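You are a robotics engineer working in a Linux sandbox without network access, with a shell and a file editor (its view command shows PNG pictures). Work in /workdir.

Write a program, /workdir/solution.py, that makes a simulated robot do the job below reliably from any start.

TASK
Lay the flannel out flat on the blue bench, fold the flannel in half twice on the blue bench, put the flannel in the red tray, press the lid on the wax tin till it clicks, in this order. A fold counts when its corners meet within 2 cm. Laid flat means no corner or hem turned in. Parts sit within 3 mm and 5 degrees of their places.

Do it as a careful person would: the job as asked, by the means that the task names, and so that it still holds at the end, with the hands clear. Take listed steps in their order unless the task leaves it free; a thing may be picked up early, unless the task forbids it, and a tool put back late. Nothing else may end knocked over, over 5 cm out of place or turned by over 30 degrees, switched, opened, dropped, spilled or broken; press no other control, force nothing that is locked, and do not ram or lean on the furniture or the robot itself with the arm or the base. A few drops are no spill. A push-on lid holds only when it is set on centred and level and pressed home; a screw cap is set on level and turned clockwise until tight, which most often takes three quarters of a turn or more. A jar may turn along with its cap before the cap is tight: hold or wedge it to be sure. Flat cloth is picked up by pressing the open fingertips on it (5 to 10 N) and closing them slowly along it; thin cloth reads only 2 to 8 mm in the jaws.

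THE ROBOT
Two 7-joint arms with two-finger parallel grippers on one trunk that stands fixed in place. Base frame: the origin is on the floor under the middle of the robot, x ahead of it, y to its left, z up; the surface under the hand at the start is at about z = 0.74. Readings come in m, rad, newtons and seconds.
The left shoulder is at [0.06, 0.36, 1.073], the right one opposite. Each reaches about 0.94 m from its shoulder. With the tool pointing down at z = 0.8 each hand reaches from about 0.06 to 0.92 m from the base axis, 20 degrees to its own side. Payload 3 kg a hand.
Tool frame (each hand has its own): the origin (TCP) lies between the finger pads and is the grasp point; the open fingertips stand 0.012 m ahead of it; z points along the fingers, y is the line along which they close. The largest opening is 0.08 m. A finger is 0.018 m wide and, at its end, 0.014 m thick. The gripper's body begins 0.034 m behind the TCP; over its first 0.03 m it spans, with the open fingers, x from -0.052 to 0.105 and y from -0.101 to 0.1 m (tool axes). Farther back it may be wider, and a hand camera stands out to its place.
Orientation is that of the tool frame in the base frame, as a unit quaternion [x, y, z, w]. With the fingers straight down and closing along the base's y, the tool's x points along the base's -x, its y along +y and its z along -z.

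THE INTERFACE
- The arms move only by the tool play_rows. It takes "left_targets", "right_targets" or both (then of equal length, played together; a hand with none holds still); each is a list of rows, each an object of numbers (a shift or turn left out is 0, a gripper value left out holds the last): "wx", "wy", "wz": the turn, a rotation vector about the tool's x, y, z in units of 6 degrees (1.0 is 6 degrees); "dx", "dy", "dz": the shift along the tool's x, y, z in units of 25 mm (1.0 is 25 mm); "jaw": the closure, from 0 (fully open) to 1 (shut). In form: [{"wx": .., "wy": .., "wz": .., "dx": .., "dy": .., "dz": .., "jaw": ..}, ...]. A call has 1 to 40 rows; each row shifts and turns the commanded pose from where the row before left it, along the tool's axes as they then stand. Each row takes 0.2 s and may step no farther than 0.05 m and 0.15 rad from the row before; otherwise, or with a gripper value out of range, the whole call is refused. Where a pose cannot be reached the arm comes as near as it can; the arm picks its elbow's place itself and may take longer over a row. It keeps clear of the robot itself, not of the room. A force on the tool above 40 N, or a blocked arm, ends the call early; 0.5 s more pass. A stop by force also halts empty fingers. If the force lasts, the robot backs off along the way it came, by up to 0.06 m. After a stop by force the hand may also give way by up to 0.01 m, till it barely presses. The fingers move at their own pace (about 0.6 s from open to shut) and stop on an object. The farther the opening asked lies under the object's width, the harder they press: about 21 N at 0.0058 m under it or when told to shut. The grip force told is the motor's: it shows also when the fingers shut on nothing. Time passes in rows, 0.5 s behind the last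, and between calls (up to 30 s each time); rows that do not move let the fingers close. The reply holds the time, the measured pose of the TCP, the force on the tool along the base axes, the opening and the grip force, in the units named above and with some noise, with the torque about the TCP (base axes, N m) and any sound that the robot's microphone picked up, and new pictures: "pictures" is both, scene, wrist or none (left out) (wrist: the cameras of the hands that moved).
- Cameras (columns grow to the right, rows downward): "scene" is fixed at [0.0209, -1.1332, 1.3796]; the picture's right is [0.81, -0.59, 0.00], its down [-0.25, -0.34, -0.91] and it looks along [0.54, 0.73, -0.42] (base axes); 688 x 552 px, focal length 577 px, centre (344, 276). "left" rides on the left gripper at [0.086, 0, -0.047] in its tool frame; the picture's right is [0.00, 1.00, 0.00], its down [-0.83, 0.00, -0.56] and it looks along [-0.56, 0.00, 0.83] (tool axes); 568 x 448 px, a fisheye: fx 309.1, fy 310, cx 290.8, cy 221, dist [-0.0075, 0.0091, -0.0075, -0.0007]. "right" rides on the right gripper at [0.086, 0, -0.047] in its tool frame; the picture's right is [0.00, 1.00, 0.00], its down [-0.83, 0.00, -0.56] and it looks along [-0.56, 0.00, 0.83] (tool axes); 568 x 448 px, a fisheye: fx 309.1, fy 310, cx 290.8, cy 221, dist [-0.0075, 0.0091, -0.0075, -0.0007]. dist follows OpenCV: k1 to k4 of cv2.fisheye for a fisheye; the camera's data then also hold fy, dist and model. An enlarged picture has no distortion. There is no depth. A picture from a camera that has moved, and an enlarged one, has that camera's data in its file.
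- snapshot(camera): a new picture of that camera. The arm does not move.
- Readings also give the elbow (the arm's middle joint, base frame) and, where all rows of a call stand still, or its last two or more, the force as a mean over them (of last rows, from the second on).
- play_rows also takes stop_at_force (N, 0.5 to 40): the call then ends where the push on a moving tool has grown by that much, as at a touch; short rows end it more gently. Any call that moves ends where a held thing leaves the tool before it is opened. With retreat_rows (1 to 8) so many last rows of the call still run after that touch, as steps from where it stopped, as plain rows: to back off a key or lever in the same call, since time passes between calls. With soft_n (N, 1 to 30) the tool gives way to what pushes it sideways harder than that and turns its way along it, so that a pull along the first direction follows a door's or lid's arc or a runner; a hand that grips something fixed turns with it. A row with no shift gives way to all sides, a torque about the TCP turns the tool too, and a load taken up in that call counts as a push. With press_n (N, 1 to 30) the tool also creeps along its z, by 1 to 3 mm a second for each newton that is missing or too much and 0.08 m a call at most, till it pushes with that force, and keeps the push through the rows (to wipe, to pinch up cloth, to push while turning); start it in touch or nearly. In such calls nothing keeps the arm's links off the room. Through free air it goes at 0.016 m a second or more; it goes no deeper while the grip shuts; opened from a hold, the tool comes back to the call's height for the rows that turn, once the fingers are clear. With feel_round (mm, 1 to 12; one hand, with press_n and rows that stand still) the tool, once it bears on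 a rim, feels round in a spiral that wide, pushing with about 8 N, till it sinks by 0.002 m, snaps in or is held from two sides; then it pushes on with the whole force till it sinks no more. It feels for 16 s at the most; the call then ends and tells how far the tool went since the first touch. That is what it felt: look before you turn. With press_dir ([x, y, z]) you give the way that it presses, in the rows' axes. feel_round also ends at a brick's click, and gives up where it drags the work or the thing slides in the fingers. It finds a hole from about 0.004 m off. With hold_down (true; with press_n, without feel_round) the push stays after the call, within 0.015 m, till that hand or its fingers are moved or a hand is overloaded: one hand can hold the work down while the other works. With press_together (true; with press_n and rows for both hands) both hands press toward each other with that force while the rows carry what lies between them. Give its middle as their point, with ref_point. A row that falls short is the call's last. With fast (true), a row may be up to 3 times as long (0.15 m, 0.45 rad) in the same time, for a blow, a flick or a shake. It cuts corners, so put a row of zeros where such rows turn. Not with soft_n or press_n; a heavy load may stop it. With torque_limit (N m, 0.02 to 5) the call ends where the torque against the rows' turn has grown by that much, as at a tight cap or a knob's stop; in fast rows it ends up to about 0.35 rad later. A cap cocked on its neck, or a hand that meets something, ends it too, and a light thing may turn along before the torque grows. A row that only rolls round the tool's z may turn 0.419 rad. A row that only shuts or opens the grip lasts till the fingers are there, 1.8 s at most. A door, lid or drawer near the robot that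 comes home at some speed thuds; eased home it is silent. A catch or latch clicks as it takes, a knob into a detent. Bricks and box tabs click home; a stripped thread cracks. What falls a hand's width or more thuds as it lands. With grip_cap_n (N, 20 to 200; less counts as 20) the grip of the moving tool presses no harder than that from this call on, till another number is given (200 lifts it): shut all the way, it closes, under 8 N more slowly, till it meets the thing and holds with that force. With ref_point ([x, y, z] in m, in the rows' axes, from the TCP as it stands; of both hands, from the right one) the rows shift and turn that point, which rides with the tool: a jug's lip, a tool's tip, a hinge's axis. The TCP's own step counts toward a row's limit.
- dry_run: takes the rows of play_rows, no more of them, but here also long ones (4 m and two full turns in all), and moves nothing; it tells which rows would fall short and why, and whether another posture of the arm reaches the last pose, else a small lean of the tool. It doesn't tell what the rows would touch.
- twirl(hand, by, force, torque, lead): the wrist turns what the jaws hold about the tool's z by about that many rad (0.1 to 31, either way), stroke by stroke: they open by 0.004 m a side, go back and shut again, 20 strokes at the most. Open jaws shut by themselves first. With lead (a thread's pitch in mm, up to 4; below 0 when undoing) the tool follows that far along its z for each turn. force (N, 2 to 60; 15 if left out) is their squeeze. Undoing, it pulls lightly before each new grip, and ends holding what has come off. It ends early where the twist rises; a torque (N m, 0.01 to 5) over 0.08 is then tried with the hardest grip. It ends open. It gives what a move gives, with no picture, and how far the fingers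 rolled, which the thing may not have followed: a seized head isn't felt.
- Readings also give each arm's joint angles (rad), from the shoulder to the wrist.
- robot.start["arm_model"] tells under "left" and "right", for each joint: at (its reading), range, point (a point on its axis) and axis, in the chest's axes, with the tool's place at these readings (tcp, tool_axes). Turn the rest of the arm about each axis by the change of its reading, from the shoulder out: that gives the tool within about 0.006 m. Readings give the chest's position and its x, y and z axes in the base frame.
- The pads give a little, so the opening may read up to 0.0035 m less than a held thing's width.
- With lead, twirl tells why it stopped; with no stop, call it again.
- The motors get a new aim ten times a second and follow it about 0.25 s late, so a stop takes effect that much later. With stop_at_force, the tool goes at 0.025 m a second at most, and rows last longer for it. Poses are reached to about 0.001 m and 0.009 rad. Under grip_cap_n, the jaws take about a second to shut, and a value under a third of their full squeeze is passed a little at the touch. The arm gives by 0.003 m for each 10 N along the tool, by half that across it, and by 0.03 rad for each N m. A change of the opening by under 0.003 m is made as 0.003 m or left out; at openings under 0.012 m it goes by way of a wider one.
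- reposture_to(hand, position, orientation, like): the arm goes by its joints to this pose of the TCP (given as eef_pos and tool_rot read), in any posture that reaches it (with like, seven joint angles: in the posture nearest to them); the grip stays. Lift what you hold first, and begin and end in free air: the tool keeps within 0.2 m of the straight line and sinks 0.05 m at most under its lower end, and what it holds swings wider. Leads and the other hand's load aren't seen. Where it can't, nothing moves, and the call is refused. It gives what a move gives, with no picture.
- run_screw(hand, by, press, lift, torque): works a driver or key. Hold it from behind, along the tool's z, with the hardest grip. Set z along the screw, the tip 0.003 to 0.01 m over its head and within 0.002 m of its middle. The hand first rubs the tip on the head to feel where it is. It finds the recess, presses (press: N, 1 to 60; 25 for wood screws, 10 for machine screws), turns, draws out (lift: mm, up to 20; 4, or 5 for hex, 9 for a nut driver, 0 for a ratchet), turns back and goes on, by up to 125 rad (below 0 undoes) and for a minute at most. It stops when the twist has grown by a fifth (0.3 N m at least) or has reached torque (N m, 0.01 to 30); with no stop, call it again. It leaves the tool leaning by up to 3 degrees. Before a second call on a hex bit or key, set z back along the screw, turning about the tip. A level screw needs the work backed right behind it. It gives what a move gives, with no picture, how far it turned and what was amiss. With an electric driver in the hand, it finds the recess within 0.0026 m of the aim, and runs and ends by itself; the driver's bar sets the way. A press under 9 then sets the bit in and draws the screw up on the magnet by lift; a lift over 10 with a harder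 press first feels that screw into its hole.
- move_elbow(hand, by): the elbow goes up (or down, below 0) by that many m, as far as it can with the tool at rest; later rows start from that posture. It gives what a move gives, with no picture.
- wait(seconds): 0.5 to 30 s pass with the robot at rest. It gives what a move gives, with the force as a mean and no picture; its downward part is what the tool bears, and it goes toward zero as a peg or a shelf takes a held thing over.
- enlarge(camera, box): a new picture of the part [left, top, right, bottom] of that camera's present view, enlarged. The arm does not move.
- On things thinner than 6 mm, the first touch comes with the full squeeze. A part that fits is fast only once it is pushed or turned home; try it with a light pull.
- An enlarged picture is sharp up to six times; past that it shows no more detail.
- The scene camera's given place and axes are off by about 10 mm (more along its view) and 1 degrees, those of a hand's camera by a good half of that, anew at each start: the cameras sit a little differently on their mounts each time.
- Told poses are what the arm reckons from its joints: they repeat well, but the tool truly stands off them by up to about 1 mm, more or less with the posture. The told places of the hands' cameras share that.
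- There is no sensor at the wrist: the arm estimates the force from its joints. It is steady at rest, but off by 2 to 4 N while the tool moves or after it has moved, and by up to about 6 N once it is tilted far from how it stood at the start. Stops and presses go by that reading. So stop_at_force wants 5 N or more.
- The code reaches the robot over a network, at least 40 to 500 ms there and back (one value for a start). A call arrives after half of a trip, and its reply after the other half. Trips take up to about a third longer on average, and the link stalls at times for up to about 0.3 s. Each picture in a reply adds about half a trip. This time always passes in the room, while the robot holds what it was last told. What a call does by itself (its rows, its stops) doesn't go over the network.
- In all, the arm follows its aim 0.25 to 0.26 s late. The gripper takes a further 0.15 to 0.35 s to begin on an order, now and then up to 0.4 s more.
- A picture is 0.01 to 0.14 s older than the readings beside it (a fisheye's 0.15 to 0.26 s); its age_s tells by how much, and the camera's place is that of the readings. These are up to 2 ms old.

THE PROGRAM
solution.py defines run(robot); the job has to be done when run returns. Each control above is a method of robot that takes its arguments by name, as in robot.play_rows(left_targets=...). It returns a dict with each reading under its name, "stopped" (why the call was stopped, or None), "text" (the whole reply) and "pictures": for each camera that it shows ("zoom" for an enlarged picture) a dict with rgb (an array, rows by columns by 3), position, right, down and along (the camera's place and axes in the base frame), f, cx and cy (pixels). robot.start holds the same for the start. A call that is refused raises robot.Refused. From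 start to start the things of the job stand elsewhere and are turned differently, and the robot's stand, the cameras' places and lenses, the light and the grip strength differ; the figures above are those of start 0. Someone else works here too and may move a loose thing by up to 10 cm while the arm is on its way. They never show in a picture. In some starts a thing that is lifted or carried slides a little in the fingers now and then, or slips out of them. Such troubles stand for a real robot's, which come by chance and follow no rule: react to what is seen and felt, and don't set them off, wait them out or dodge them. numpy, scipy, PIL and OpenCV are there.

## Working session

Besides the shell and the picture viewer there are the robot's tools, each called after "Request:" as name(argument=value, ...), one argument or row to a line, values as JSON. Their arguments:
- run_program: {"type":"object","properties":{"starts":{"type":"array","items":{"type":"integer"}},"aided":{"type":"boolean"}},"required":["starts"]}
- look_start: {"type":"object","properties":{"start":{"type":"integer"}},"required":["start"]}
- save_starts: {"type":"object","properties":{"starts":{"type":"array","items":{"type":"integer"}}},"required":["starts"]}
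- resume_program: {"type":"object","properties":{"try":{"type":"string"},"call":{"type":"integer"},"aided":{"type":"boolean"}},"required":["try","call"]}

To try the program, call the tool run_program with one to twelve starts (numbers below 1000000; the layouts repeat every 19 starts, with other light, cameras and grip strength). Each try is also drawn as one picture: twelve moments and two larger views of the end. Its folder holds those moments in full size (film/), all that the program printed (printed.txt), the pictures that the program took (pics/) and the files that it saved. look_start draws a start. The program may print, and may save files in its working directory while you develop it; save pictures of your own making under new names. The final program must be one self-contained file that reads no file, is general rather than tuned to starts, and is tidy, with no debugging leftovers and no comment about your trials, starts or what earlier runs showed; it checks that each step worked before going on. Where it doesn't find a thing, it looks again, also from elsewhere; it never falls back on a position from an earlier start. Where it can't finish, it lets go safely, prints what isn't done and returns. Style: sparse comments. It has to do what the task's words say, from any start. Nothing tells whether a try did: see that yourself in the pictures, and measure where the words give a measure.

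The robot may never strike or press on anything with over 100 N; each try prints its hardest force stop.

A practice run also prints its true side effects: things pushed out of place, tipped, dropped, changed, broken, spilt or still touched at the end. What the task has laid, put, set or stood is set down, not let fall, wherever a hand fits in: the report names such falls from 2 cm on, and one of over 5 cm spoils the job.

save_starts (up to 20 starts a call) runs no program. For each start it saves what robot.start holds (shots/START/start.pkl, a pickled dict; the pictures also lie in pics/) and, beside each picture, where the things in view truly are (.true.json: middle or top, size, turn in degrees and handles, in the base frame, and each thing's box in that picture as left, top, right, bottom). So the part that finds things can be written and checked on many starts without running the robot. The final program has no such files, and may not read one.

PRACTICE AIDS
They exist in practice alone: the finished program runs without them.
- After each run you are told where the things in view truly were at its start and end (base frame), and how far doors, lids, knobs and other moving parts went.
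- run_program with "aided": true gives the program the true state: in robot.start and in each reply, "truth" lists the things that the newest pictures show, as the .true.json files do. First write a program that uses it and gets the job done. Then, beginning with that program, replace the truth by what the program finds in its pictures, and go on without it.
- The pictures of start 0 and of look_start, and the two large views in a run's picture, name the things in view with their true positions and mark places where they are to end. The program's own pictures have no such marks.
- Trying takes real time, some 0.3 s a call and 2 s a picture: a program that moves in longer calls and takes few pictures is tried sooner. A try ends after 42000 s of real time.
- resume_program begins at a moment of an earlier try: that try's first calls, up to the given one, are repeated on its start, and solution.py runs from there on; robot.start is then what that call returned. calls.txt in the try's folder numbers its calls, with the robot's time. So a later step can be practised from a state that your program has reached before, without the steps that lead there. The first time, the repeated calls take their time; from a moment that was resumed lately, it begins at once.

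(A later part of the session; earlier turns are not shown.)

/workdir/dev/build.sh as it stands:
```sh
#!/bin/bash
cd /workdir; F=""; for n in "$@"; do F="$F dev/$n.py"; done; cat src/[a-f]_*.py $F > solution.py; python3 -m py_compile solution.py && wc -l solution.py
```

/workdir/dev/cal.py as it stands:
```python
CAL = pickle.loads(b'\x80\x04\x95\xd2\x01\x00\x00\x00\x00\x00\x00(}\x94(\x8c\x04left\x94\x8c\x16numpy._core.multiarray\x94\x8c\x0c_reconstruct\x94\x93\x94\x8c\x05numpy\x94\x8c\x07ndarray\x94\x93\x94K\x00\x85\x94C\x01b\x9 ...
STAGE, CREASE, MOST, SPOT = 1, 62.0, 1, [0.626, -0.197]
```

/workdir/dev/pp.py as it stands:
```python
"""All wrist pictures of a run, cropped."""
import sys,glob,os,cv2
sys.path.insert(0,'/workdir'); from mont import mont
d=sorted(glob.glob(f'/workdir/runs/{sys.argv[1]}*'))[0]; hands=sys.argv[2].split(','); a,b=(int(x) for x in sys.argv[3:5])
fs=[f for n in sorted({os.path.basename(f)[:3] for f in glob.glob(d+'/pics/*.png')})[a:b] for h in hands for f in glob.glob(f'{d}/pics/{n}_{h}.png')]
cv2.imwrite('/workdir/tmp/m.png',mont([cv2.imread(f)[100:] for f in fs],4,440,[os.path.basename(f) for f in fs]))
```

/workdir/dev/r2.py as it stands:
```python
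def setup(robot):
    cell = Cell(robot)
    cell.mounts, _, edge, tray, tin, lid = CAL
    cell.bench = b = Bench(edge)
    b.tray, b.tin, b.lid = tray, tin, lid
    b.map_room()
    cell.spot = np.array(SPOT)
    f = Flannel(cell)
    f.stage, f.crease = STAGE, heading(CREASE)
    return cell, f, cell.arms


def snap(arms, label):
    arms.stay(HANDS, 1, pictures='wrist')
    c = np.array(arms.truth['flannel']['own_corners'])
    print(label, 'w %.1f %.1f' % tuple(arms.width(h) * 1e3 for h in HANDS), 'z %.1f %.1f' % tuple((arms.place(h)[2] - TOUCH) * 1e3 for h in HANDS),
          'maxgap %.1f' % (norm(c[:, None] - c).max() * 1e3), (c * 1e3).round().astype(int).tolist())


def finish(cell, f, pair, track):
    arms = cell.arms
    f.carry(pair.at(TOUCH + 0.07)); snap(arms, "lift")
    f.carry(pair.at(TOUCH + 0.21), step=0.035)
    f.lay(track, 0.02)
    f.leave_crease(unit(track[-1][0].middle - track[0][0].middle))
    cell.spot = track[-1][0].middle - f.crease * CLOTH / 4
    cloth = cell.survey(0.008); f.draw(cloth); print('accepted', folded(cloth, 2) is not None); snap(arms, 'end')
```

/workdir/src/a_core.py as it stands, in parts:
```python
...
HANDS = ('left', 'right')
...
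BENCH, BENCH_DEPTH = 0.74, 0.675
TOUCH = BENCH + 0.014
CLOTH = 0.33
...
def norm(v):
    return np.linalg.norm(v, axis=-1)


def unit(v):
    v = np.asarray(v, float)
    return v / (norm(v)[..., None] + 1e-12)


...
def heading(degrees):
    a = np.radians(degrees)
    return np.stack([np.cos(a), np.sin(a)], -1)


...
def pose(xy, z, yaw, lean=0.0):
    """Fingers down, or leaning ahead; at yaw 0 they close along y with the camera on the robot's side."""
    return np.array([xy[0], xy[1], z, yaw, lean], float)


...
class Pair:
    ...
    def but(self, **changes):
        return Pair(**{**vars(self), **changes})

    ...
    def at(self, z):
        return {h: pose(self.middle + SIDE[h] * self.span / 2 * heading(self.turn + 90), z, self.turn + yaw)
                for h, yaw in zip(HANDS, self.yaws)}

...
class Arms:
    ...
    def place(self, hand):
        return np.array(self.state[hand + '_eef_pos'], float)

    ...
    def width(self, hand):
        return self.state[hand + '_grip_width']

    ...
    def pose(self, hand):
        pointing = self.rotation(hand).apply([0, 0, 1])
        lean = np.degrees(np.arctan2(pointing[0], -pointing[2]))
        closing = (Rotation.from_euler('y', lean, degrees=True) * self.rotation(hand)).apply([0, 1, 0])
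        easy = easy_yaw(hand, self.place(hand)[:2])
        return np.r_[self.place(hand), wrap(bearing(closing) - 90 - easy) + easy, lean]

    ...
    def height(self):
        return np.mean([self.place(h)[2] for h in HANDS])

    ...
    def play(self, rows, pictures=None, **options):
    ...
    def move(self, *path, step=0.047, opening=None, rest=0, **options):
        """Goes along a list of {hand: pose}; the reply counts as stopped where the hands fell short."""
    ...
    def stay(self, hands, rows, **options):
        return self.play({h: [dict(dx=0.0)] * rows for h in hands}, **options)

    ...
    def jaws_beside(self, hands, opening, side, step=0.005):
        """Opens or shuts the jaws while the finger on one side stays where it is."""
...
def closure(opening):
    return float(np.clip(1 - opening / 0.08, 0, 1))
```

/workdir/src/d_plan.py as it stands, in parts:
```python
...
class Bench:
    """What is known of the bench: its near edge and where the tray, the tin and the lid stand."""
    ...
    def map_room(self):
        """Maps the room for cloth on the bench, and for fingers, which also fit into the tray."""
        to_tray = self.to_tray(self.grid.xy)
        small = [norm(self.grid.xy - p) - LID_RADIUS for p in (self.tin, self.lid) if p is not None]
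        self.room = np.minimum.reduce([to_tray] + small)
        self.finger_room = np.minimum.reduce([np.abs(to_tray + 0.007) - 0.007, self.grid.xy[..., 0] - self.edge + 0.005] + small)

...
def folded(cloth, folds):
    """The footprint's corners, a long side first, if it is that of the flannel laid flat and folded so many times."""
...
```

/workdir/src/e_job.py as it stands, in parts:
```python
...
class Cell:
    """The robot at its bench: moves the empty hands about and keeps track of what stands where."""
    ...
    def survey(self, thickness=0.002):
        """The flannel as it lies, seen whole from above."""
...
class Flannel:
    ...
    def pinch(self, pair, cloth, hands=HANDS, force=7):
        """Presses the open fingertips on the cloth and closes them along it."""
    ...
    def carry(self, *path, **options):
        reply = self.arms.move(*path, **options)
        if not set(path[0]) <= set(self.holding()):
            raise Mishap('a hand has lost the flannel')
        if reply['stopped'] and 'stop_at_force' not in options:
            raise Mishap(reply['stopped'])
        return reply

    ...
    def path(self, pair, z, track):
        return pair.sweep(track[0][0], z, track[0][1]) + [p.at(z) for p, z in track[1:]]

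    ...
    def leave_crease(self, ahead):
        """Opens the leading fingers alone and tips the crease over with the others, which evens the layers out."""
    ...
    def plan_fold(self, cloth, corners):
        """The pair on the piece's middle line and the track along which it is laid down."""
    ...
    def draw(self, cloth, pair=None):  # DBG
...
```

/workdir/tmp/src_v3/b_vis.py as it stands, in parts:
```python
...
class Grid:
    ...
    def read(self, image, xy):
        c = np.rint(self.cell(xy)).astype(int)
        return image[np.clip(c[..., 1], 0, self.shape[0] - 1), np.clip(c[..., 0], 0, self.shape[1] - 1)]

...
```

View /workdir/tmp/m.png

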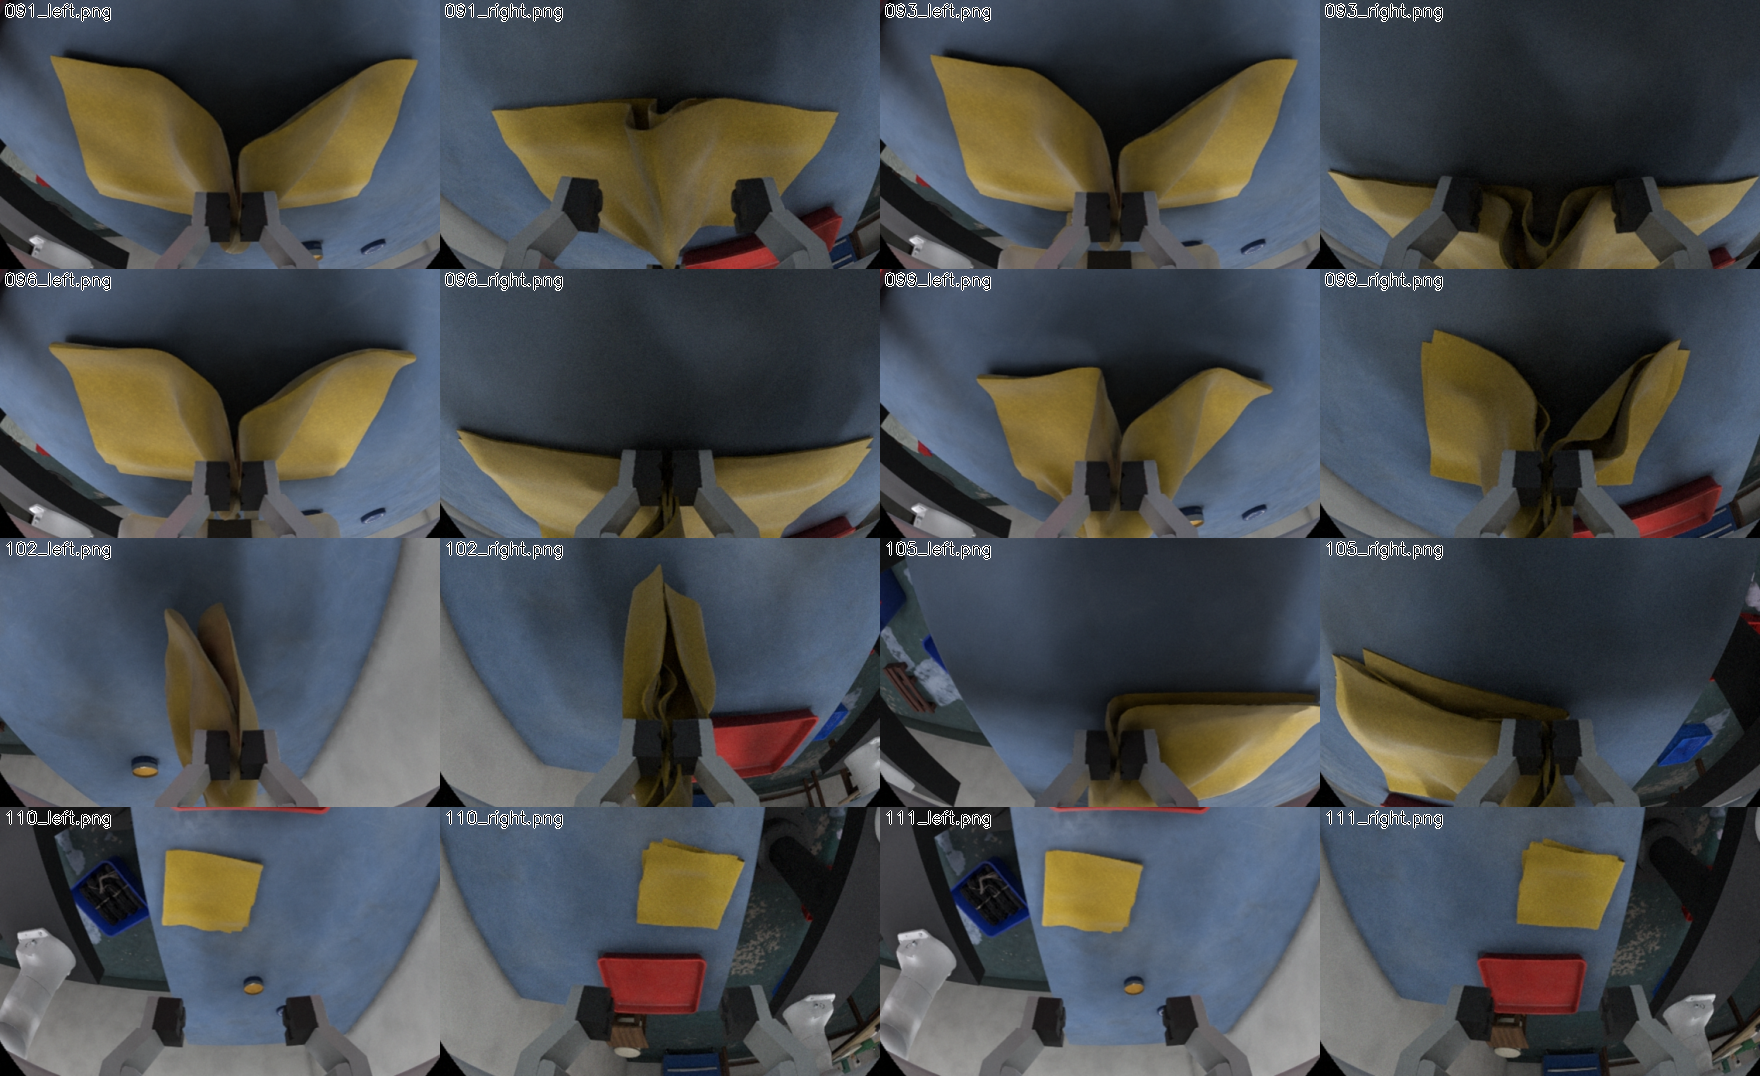

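```bash
cd /workdir; grep SHAPE runs/027*/log.txt runs/025_start28/log.txt runs/024*/log.txt | grep "SHAPE 2" | cut -c1-140; cat > dev/v1.py <<'EOF'
def run(robot):
    cell, f, arms = setup(robot)
    cloth = cell.survey(0.006)
    pair, track = f.plan_fold(cloth, folded(cloth, 1))
    first, second = sorted(HANDS, key=lambda h: -pair.at(0)[h][:2] @ f.crease)
    f.pinch(pair, cloth, [first], 8)
    arms.move({second: pair.at(TOUCH + 0.013)[second], first: pair.at(TOUCH + 0.04)[first]})
    arms.move({first: pair.at(TOUCH + 0.075)[first]}, step=0.02); snap(arms, 'up')
    arms.play({second: [dict(jaw=closure(o * (o > 0.016))) for o in np.linspace(arms.width(second), 0, 8)[1:]]}, grip_cap_n=20); snap(arms, 'shut')
    arms.move(pair.at(TOUCH + 0.075))
    finish(cell, f, pair, track)
EOF
sed -i 's/f.carry(pair.at(TOUCH + 0.07)); snap/f.carry(pair.at(TOUCH + 0.08)); snap/' dev/r2.py; dev/build.sh cal r2 v1
```

```text
runs/027_start32/log.txt:SHAPE 2 off [ 0.0066 -0.0016  0.0038 -0.    ] stray 0.0070 blunt 0.0099 skew 0.0038 area 0.258 [[0.43, -0.227], [0.
runs/025_start28/log.txt:SHAPE 2 off [ 0.0118  0.0215  0.0193 -0.0047] stray 0.0133 blunt 0.0197 skew 0.0323 area 0.285 [[0.412, -0.189], [0
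runs/024_start11/log.txt:SHAPE 2 off [ 0.169  -0.0079  0.1664 -0.0063] stray 0.0041 blunt 0.0051 skew 0.0006 area 0.487 [[0.404, -0.077], [0
1620 solution.py
```

Request:
resume_program(
  try="025_start32",
  call=58,
  aided=true,
)

```text
start 32: the program ran to its end; ended at 186 s after 27 calls; force stops 0; side effects: none; picture: runs/028_start32/film.png
truly, at the start (base frame, m): flannel middle [0.578, -0.204, 0.761], its own corners [[0.602, -0.215, 0.741], [0.683, -0.254, 0.741], [0.61, -0.3, 0.741], [0.438, -0.132, 0.741]], 33% lying open; blue bench top [0.748, -0.3, 0.74], turned -90.0 degrees; red tray top [0.6, 0.13, 0.744], turned -90.0 degrees; wax tin middle [0.632, -0.435, 0.753], turned 69.0 degrees; wax tin lid middle [0.747, -0.594, 0.746], turned -99.0 degrees; red tray middle [0.6, 0.13, 0.755], turned -90.0 degrees
truly, at the end (base frame, m): flannel middle [0.529, -0.168, 0.745], its own corners [[0.584, -0.259, 0.742], [0.571, -0.265, 0.741], [0.596, -0.259, 0.742], [0.597, -0.253, 0.741]], 27% lying open; blue bench top [0.748, -0.3, 0.74], turned -90.0 degrees; red tray top [0.6, 0.13, 0.744], turned -90.0 degrees; wax tin middle [0.632, -0.435, 0.753], turned 69.0 degrees; wax tin lid middle [0.747, -0.594, 0.746], turned -99.0 degrees; red tray middle [0.6, 0.13, 0.755], turned -90.0 degrees
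up w 4.3 44.8 z 75.2 13.1 maxgap 273.0 [[486, -167, 741], [483, -176, 741], [721, -306, 743], [718, -302, 741]]
shut w 4.3 4.3 z 75.2 13.5 maxgap 225.9 [[503, -193, 741], [500, -197, 743], [699, -304, 743], [700, -300, 741]]
lift w 4.3 4.3 z 80.5 79.9 maxgap 134.3 [[519, -237, 741], [518, -242, 744], [633, -308, 743], [636, -302, 741]]
accepted True
end w 45.4 44.8 z 326.0 326.1 maxgap 28.6 [[584, -259, 742], [571, -265, 741], [596, -259, 742], [597, -253, 741]]
```

```bash
cd /workdir; python3 dev/pp.py 028 left,right 3 9
```

```text
(no output)
```

View /workdir/tmp/m.png

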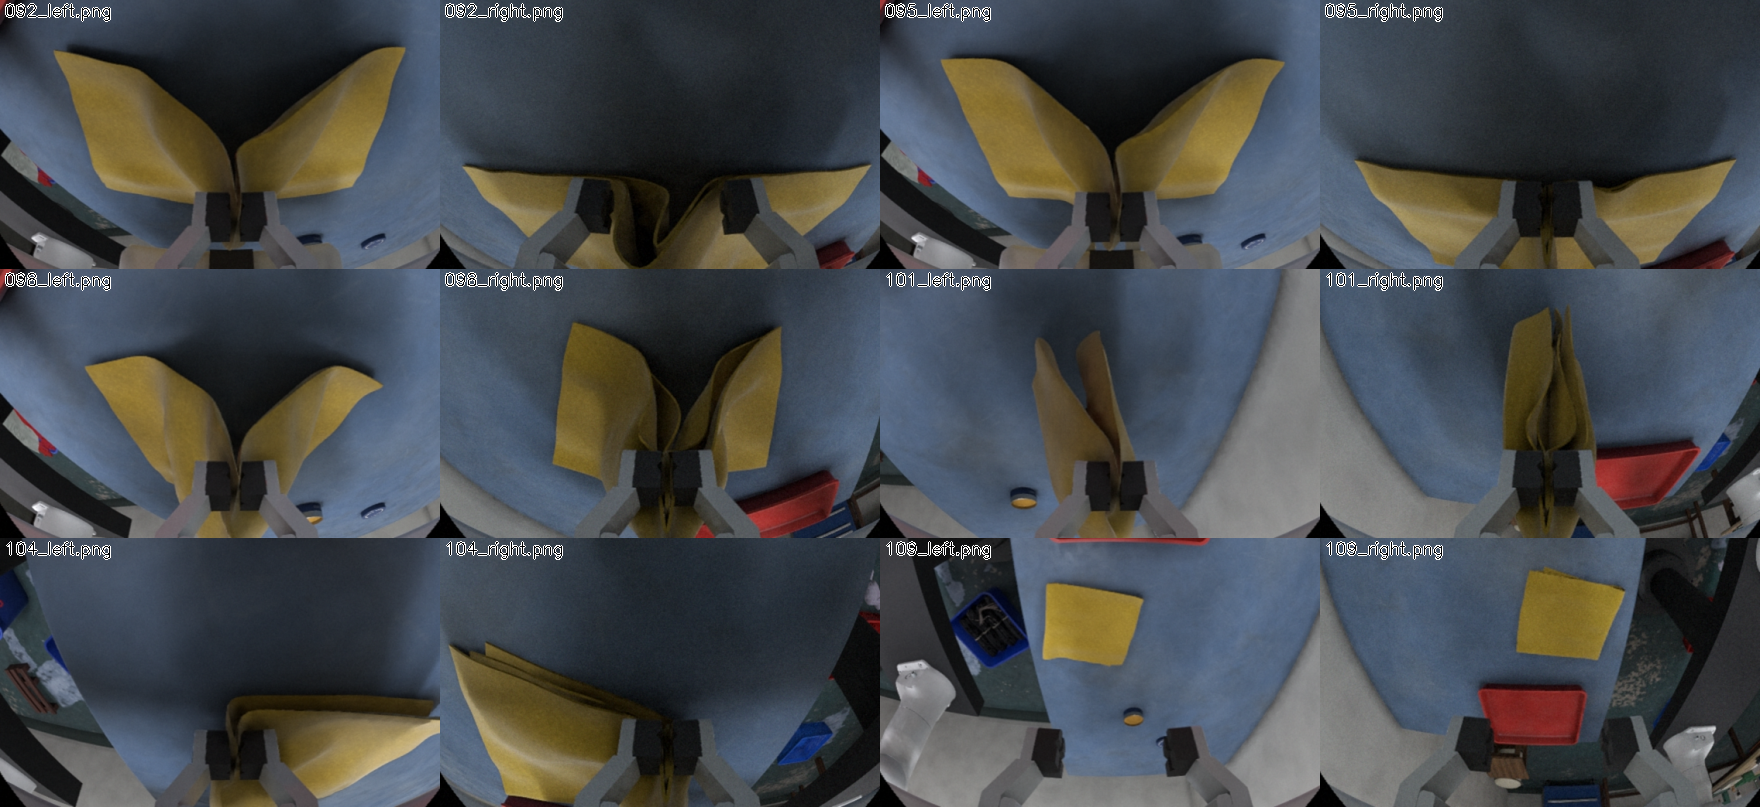

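```bash
cd /workdir; grep SHAPE runs/028*/log.txt | grep "SHAPE 2" | cut -c1-140; cat > dev/r2.py <<'EOF'
def setup(robot):
    cell = Cell(robot)
    cell.mounts, _, edge, tray, tin, lid = CAL
    cell.bench = b = Bench(edge)
    b.tray, b.tin, b.lid = tray, tin, lid
    b.map_room()
    cell.spot = np.array(SPOT)
    f = Flannel(cell)
    f.stage, f.crease = STAGE, heading(CREASE)
    return cell, f, cell.arms


def snap(arms, label, frame=None):
    """Corners in the frame of the hands: u ahead, v toward the left hand, from the right hand."""
    arms.stay(HANDS, 1, pictures='wrist')
    c = np.array(arms.truth['flannel']['own_corners'])
    frame = frame or arms.pair()
    d = (c[:, :2] - frame.at(0)['right'][:2]) @ heading(np.array([frame.turn, frame.turn + 90])).T
    print('%-6s' % label, 'w %.1f %.1f' % tuple(arms.width(h) * 1e3 for h in HANDS), 'z %.0f %.0f' % tuple((arms.place(h)[2] - TOUCH) * 1e3 for h in HANDS),
          'gap %.1f' % (norm(c[:, None] - c).max() * 1e3), 'u', (d[:, 0] * 1e3).round(), 'v', (d[:, 1] * 1e3).round(), 'z', ((c[:, 2] - BENCH) * 1e3).round())


def finish(cell, f, pair, track):
    arms = cell.arms
    f.carry(pair.at(TOUCH + 0.21), step=0.035)
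    f.carry(*f.path(arms.pair(), arms.height(), track[:1]), rest=3); snap(arms, 'hang')
    f.carry(*(p.at(z) for p, z in track[1:]), step=0.02); snap(arms, 'laid')
    end = arms.pair()
    f.leave_crease(unit(track[-1][0].middle - track[0][0].middle))
    cell.spot = track[-1][0].middle - f.crease * CLOTH / 4
    cloth = cell.survey(0.008); f.draw(cloth); print('accepted', folded(cloth, 2) is not None); snap(arms, 'end', end)
    print([l[:100] for l in open('log.txt') if l.startswith('SHAPE')][-1])
EOF
cat > dev/v1.py <<'EOF'
def run(robot):
    cell, f, arms = setup(robot)
    cloth = cell.survey(0.006)
    pair, track = f.plan_fold(cloth, folded(cloth, 1))
    first, second = sorted(HANDS, key=lambda h: -pair.at(0)[h][:2] @ f.crease)
    f.pinch(pair, cloth, [first], 8)
    arms.move({second: pair.at(TOUCH + 0.015)[second], first: pair.at(TOUCH + 0.04)[first]})
    arms.move({first: pair.at(TOUCH + 0.055)[first]}, step=0.02); snap(arms, 'up')
    arms.play({second: [dict(jaw=closure(o * (o > 0.016))) for o in np.linspace(arms.width(second), 0, 8)[1:]]}, grip_cap_n=20); snap(arms, 'shut')
    arms.move(pair.at(TOUCH + 0.06))
    finish(cell, f, pair, track)
EOF
dev/build.sh cal r2 v1
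```

```text
SHAPE 2 off [ 0.0015 -0.0026  0.0038 -0.0009] stray 0.0043 blunt 0.0062 skew 0.0038 area 0.253 [[0.432, -0.229], [0.596, -0.258], [0.629, -0
1625 solution.py
```

Request:
resume_program(
  try="025_start32",
  call=58,
  aided=true,
)

```text
start 32: the program ran to its end; ended at 178 s after 24 calls; force stops 0; side effects: none; picture: runs/029_start32/film.png
truly, at the start (base frame, m): flannel middle [0.578, -0.204, 0.761], its own corners [[0.602, -0.215, 0.741], [0.683, -0.254, 0.741], [0.61, -0.3, 0.741], [0.438, -0.132, 0.741]], 33% lying open; blue bench top [0.748, -0.3, 0.74], turned -90.0 degrees; red tray top [0.6, 0.13, 0.744], turned -90.0 degrees; wax tin middle [0.632, -0.435, 0.753], turned 69.0 degrees; wax tin lid middle [0.747, -0.594, 0.746], turned -99.0 degrees; red tray middle [0.6, 0.13, 0.755], turned -90.0 degrees
truly, at the end (base frame, m): flannel middle [0.537, -0.164, 0.745], its own corners [[0.608, -0.246, 0.742], [0.594, -0.257, 0.741], [0.611, -0.249, 0.745], [0.614, -0.244, 0.743]], 26% lying open; blue bench top [0.748, -0.3, 0.74], turned -90.0 degrees; red tray top [0.6, 0.13, 0.744], turned -90.0 degrees; wax tin middle [0.632, -0.435, 0.753], turned 69.0 degrees; wax tin lid middle [0.747, -0.594, 0.746], turned -99.0 degrees; red tray middle [0.6, 0.13, 0.755], turned -90.0 degrees
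up     w 4.3 44.8 z 55 15 gap 298.2 u [-150. -149.  148.  143.] v [22. 13. 12. 14.] z [1. 1. 3. 1.]
shut   w 4.3 4.3 z 55 15 gap 262.0 u [-131. -131.  131.  130.] v [11.  5.  3.  7.] z [1. 3. 3. 1.]
hang   w 4.3 4.3 z 175 175 gap 30.1 u [-12. -13.   9. -13.] v [-10. -19. -17.   1.] z [36. 44. 43. 33.]
laid   w 4.3 4.3 z 12 14 gap 22.9 u [122. 107. 129. 128.] v [-16. -26. -25. -17.] z [2. 1. 5. 3.]
accepted True
end    w 45.4 44.6 z 326 326 gap 23.9 u [123. 109. 126. 129.] v [-15. -26. -18. -13.] z [2. 1. 5. 3.]
SHAPE 2 off [ 0.0058 -0.0021  0.0033  0.0006] stray 0.0045 blunt 0.0064 skew 0.0007 area 0.257 [[0.4
```

```bash
cd /workdir; python3 dev/pp.py 029 left,right 3 7
```

```text
(no output)
```

View /workdir/tmp/m.png

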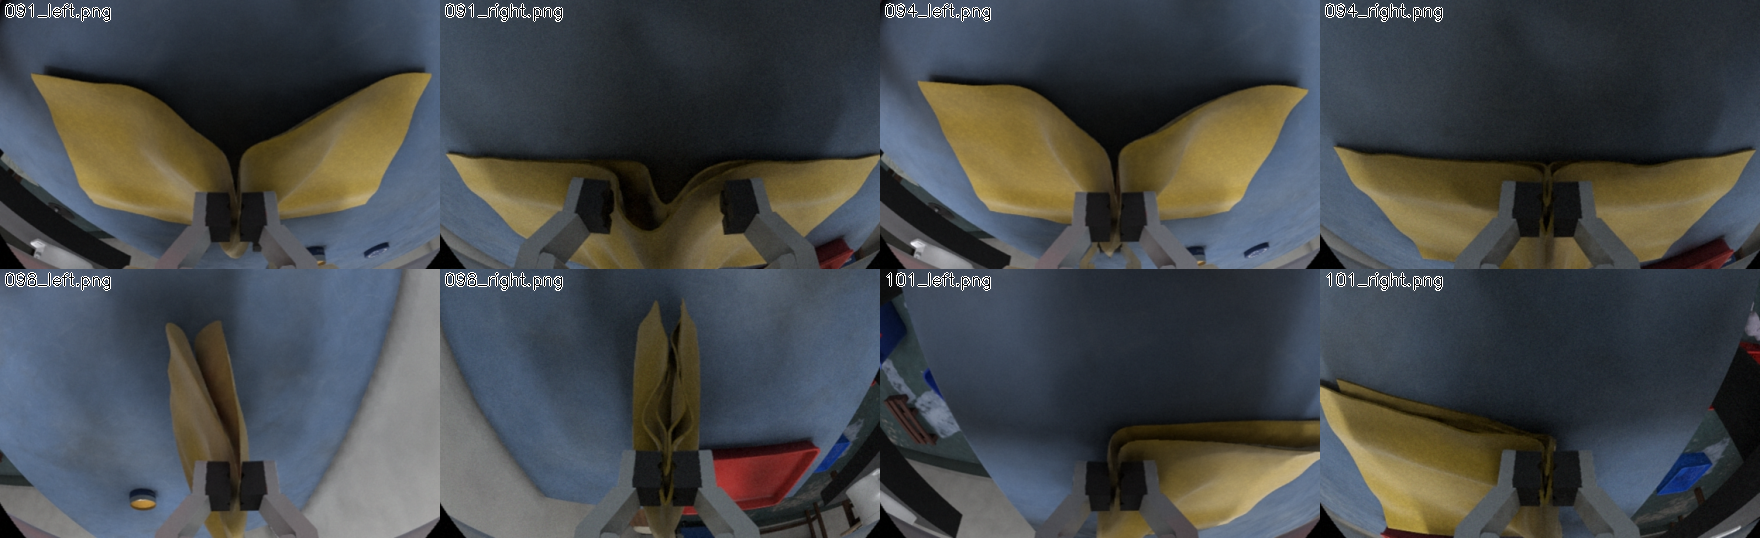

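```bash
cd /workdir; python3 - <<'EOF'
s=open('dev/r2.py').read()
a=s.index('def finish')
s=s[:a]+'''def finish(cell, f, pair, track):
    arms = cell.arms
    f.carry(pair.at(TOUCH + 0.21), step=0.035)
    f.carry(*f.path(arms.pair(), arms.height(), track[:1]), rest=3); snap(arms, 'hang')
    end, ahead = track[-1][0], unit(track[-1][0].middle - track[0][0].middle)
    f.carry(*(p.at(z) for p, z in track[1:-2]), end.but(middle=end.middle - 0.04 * ahead).at(TOUCH + 0.02), step=0.02); snap(arms, 'z20', end)
    f.carry(end.but(middle=end.middle - 0.02 * ahead).at(TOUCH + 0.008), step=0.012); snap(arms, 'z8', end)
    f.carry(end.at(TOUCH + 0.003), step=0.012); snap(arms, 'z3', end)
    arms.jaws_beside(HANDS, 0.03, -ahead); snap(arms, 'open', end)
    start = {h: arms.pose(h) for h in HANDS}
    for d, z in ((0.010, 0.003), (0.02, 0.003)):
        arms.move({h: p + np.r_[d * ahead, z, 0, 0] for h, p in start.items()}, step=0.006); snap(arms, 'push', end)
    arms.move({h: arms.pose(h) + [0, 0, 0.06, 0, 0] for h in HANDS})
    cell.spot = end.middle - ahead * CLOTH / 4
    cloth = cell.survey(0.008); f.draw(cloth); print('accepted', folded(cloth, 2) is not None); snap(arms, 'end', end)
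    print([l[:100] for l in open('log.txt') if l.startswith('SHAPE')][-1])
'''
open('dev/r2.py','w').write(s)
EOF
dev/build.sh cal r2 v1
```

```text
1631 solution.py
```

Request:
resume_program(
  try="025_start32",
  call=58,
  aided=true,
)

```text
start 32: the program ran to its end; ended at 190 s after 32 calls; force stops 0; side effects: none; picture: runs/030_start32/film.png
truly, at the start (base frame, m): flannel middle [0.578, -0.204, 0.761], its own corners [[0.602, -0.215, 0.741], [0.683, -0.254, 0.741], [0.61, -0.3, 0.741], [0.438, -0.132, 0.741]], 33% lying open; blue bench top [0.748, -0.3, 0.74], turned -90.0 degrees; red tray top [0.6, 0.13, 0.744], turned -90.0 degrees; wax tin middle [0.632, -0.435, 0.753], turned 69.0 degrees; wax tin lid middle [0.747, -0.594, 0.746], turned -99.0 degrees; red tray middle [0.6, 0.13, 0.755], turned -90.0 degrees
truly, at the end (base frame, m): flannel middle [0.524, -0.168, 0.745], its own corners [[0.59, -0.254, 0.741], [0.572, -0.261, 0.741], [0.596, -0.256, 0.743], [0.595, -0.252, 0.741]], 26% lying open; blue bench top [0.748, -0.3, 0.74], turned -90.0 degrees; red tray top [0.6, 0.13, 0.744], turned -90.0 degrees; wax tin middle [0.632, -0.435, 0.753], turned 69.0 degrees; wax tin lid middle [0.747, -0.594, 0.746], turned -99.0 degrees; red tray middle [0.6, 0.13, 0.755], turned -90.0 degrees
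up     w 4.3 44.8 z 55 16 gap 299.5 u [-149. -147.  150.  146.] v [20. 11. 14. 16.] z [1. 1. 3. 1.]
shut   w 4.3 4.6 z 55 16 gap 264.6 u [-132. -132.  133.  132.] v [10.  4.  4.  8.] z [1. 3. 3. 1.]
hang   w 4.3 4.3 z 175 174 gap 26.0 u [10.  7. 33. 11.] v [ -6. -14. -13.  -4.] z [31. 41. 41. 31.]
z20    w 4.3 4.3 z 19 21 gap 22.6 u [163. 148. 170. 168.] v [-20. -28. -24. -19.] z [2. 1. 4. 2.]
z8     w 4.6 4.6 z 9 12 gap 26.2 u [147. 128. 154. 153.] v [-16. -22. -20. -14.] z [1. 1. 3. 1.]
z3     w 4.6 4.9 z 3 8 gap 25.3 u [130. 111. 136. 135.] v [-15. -22. -19. -14.] z [1. 1. 3. 1.]
open   w 30.2 30.5 z 2 3 gap 25.6 u [125. 107. 132. 131.] v [-20. -27. -22. -18.] z [1. 1. 3. 1.]
push   w 30.2 30.2 z 5 3 gap 25.4 u [113.  94. 119. 118.] v [-22. -29. -25. -21.] z [1. 1. 3. 1.]
push   w 30.2 30.2 z 5 5 gap 25.6 u [105.  87. 112. 111.] v [-23. -30. -25. -21.] z [1. 1. 3. 1.]
accepted True
end    w 45.1 45.1 z 327 327 gap 24.7 u [106.  88. 112. 111.] v [-23. -30. -25. -21.] z [1. 1. 3. 1.]
SHAPE 2 off [ 0.0034 -0.0053  0.0022  0.0001] stray 0.0070 blunt 0.0088 skew 0.0042 area 0.252 [[0.4
```

```bash
cd /workdir; python3 dev/pp.py 030 left,right 6 12
```

```text
(no output)
```

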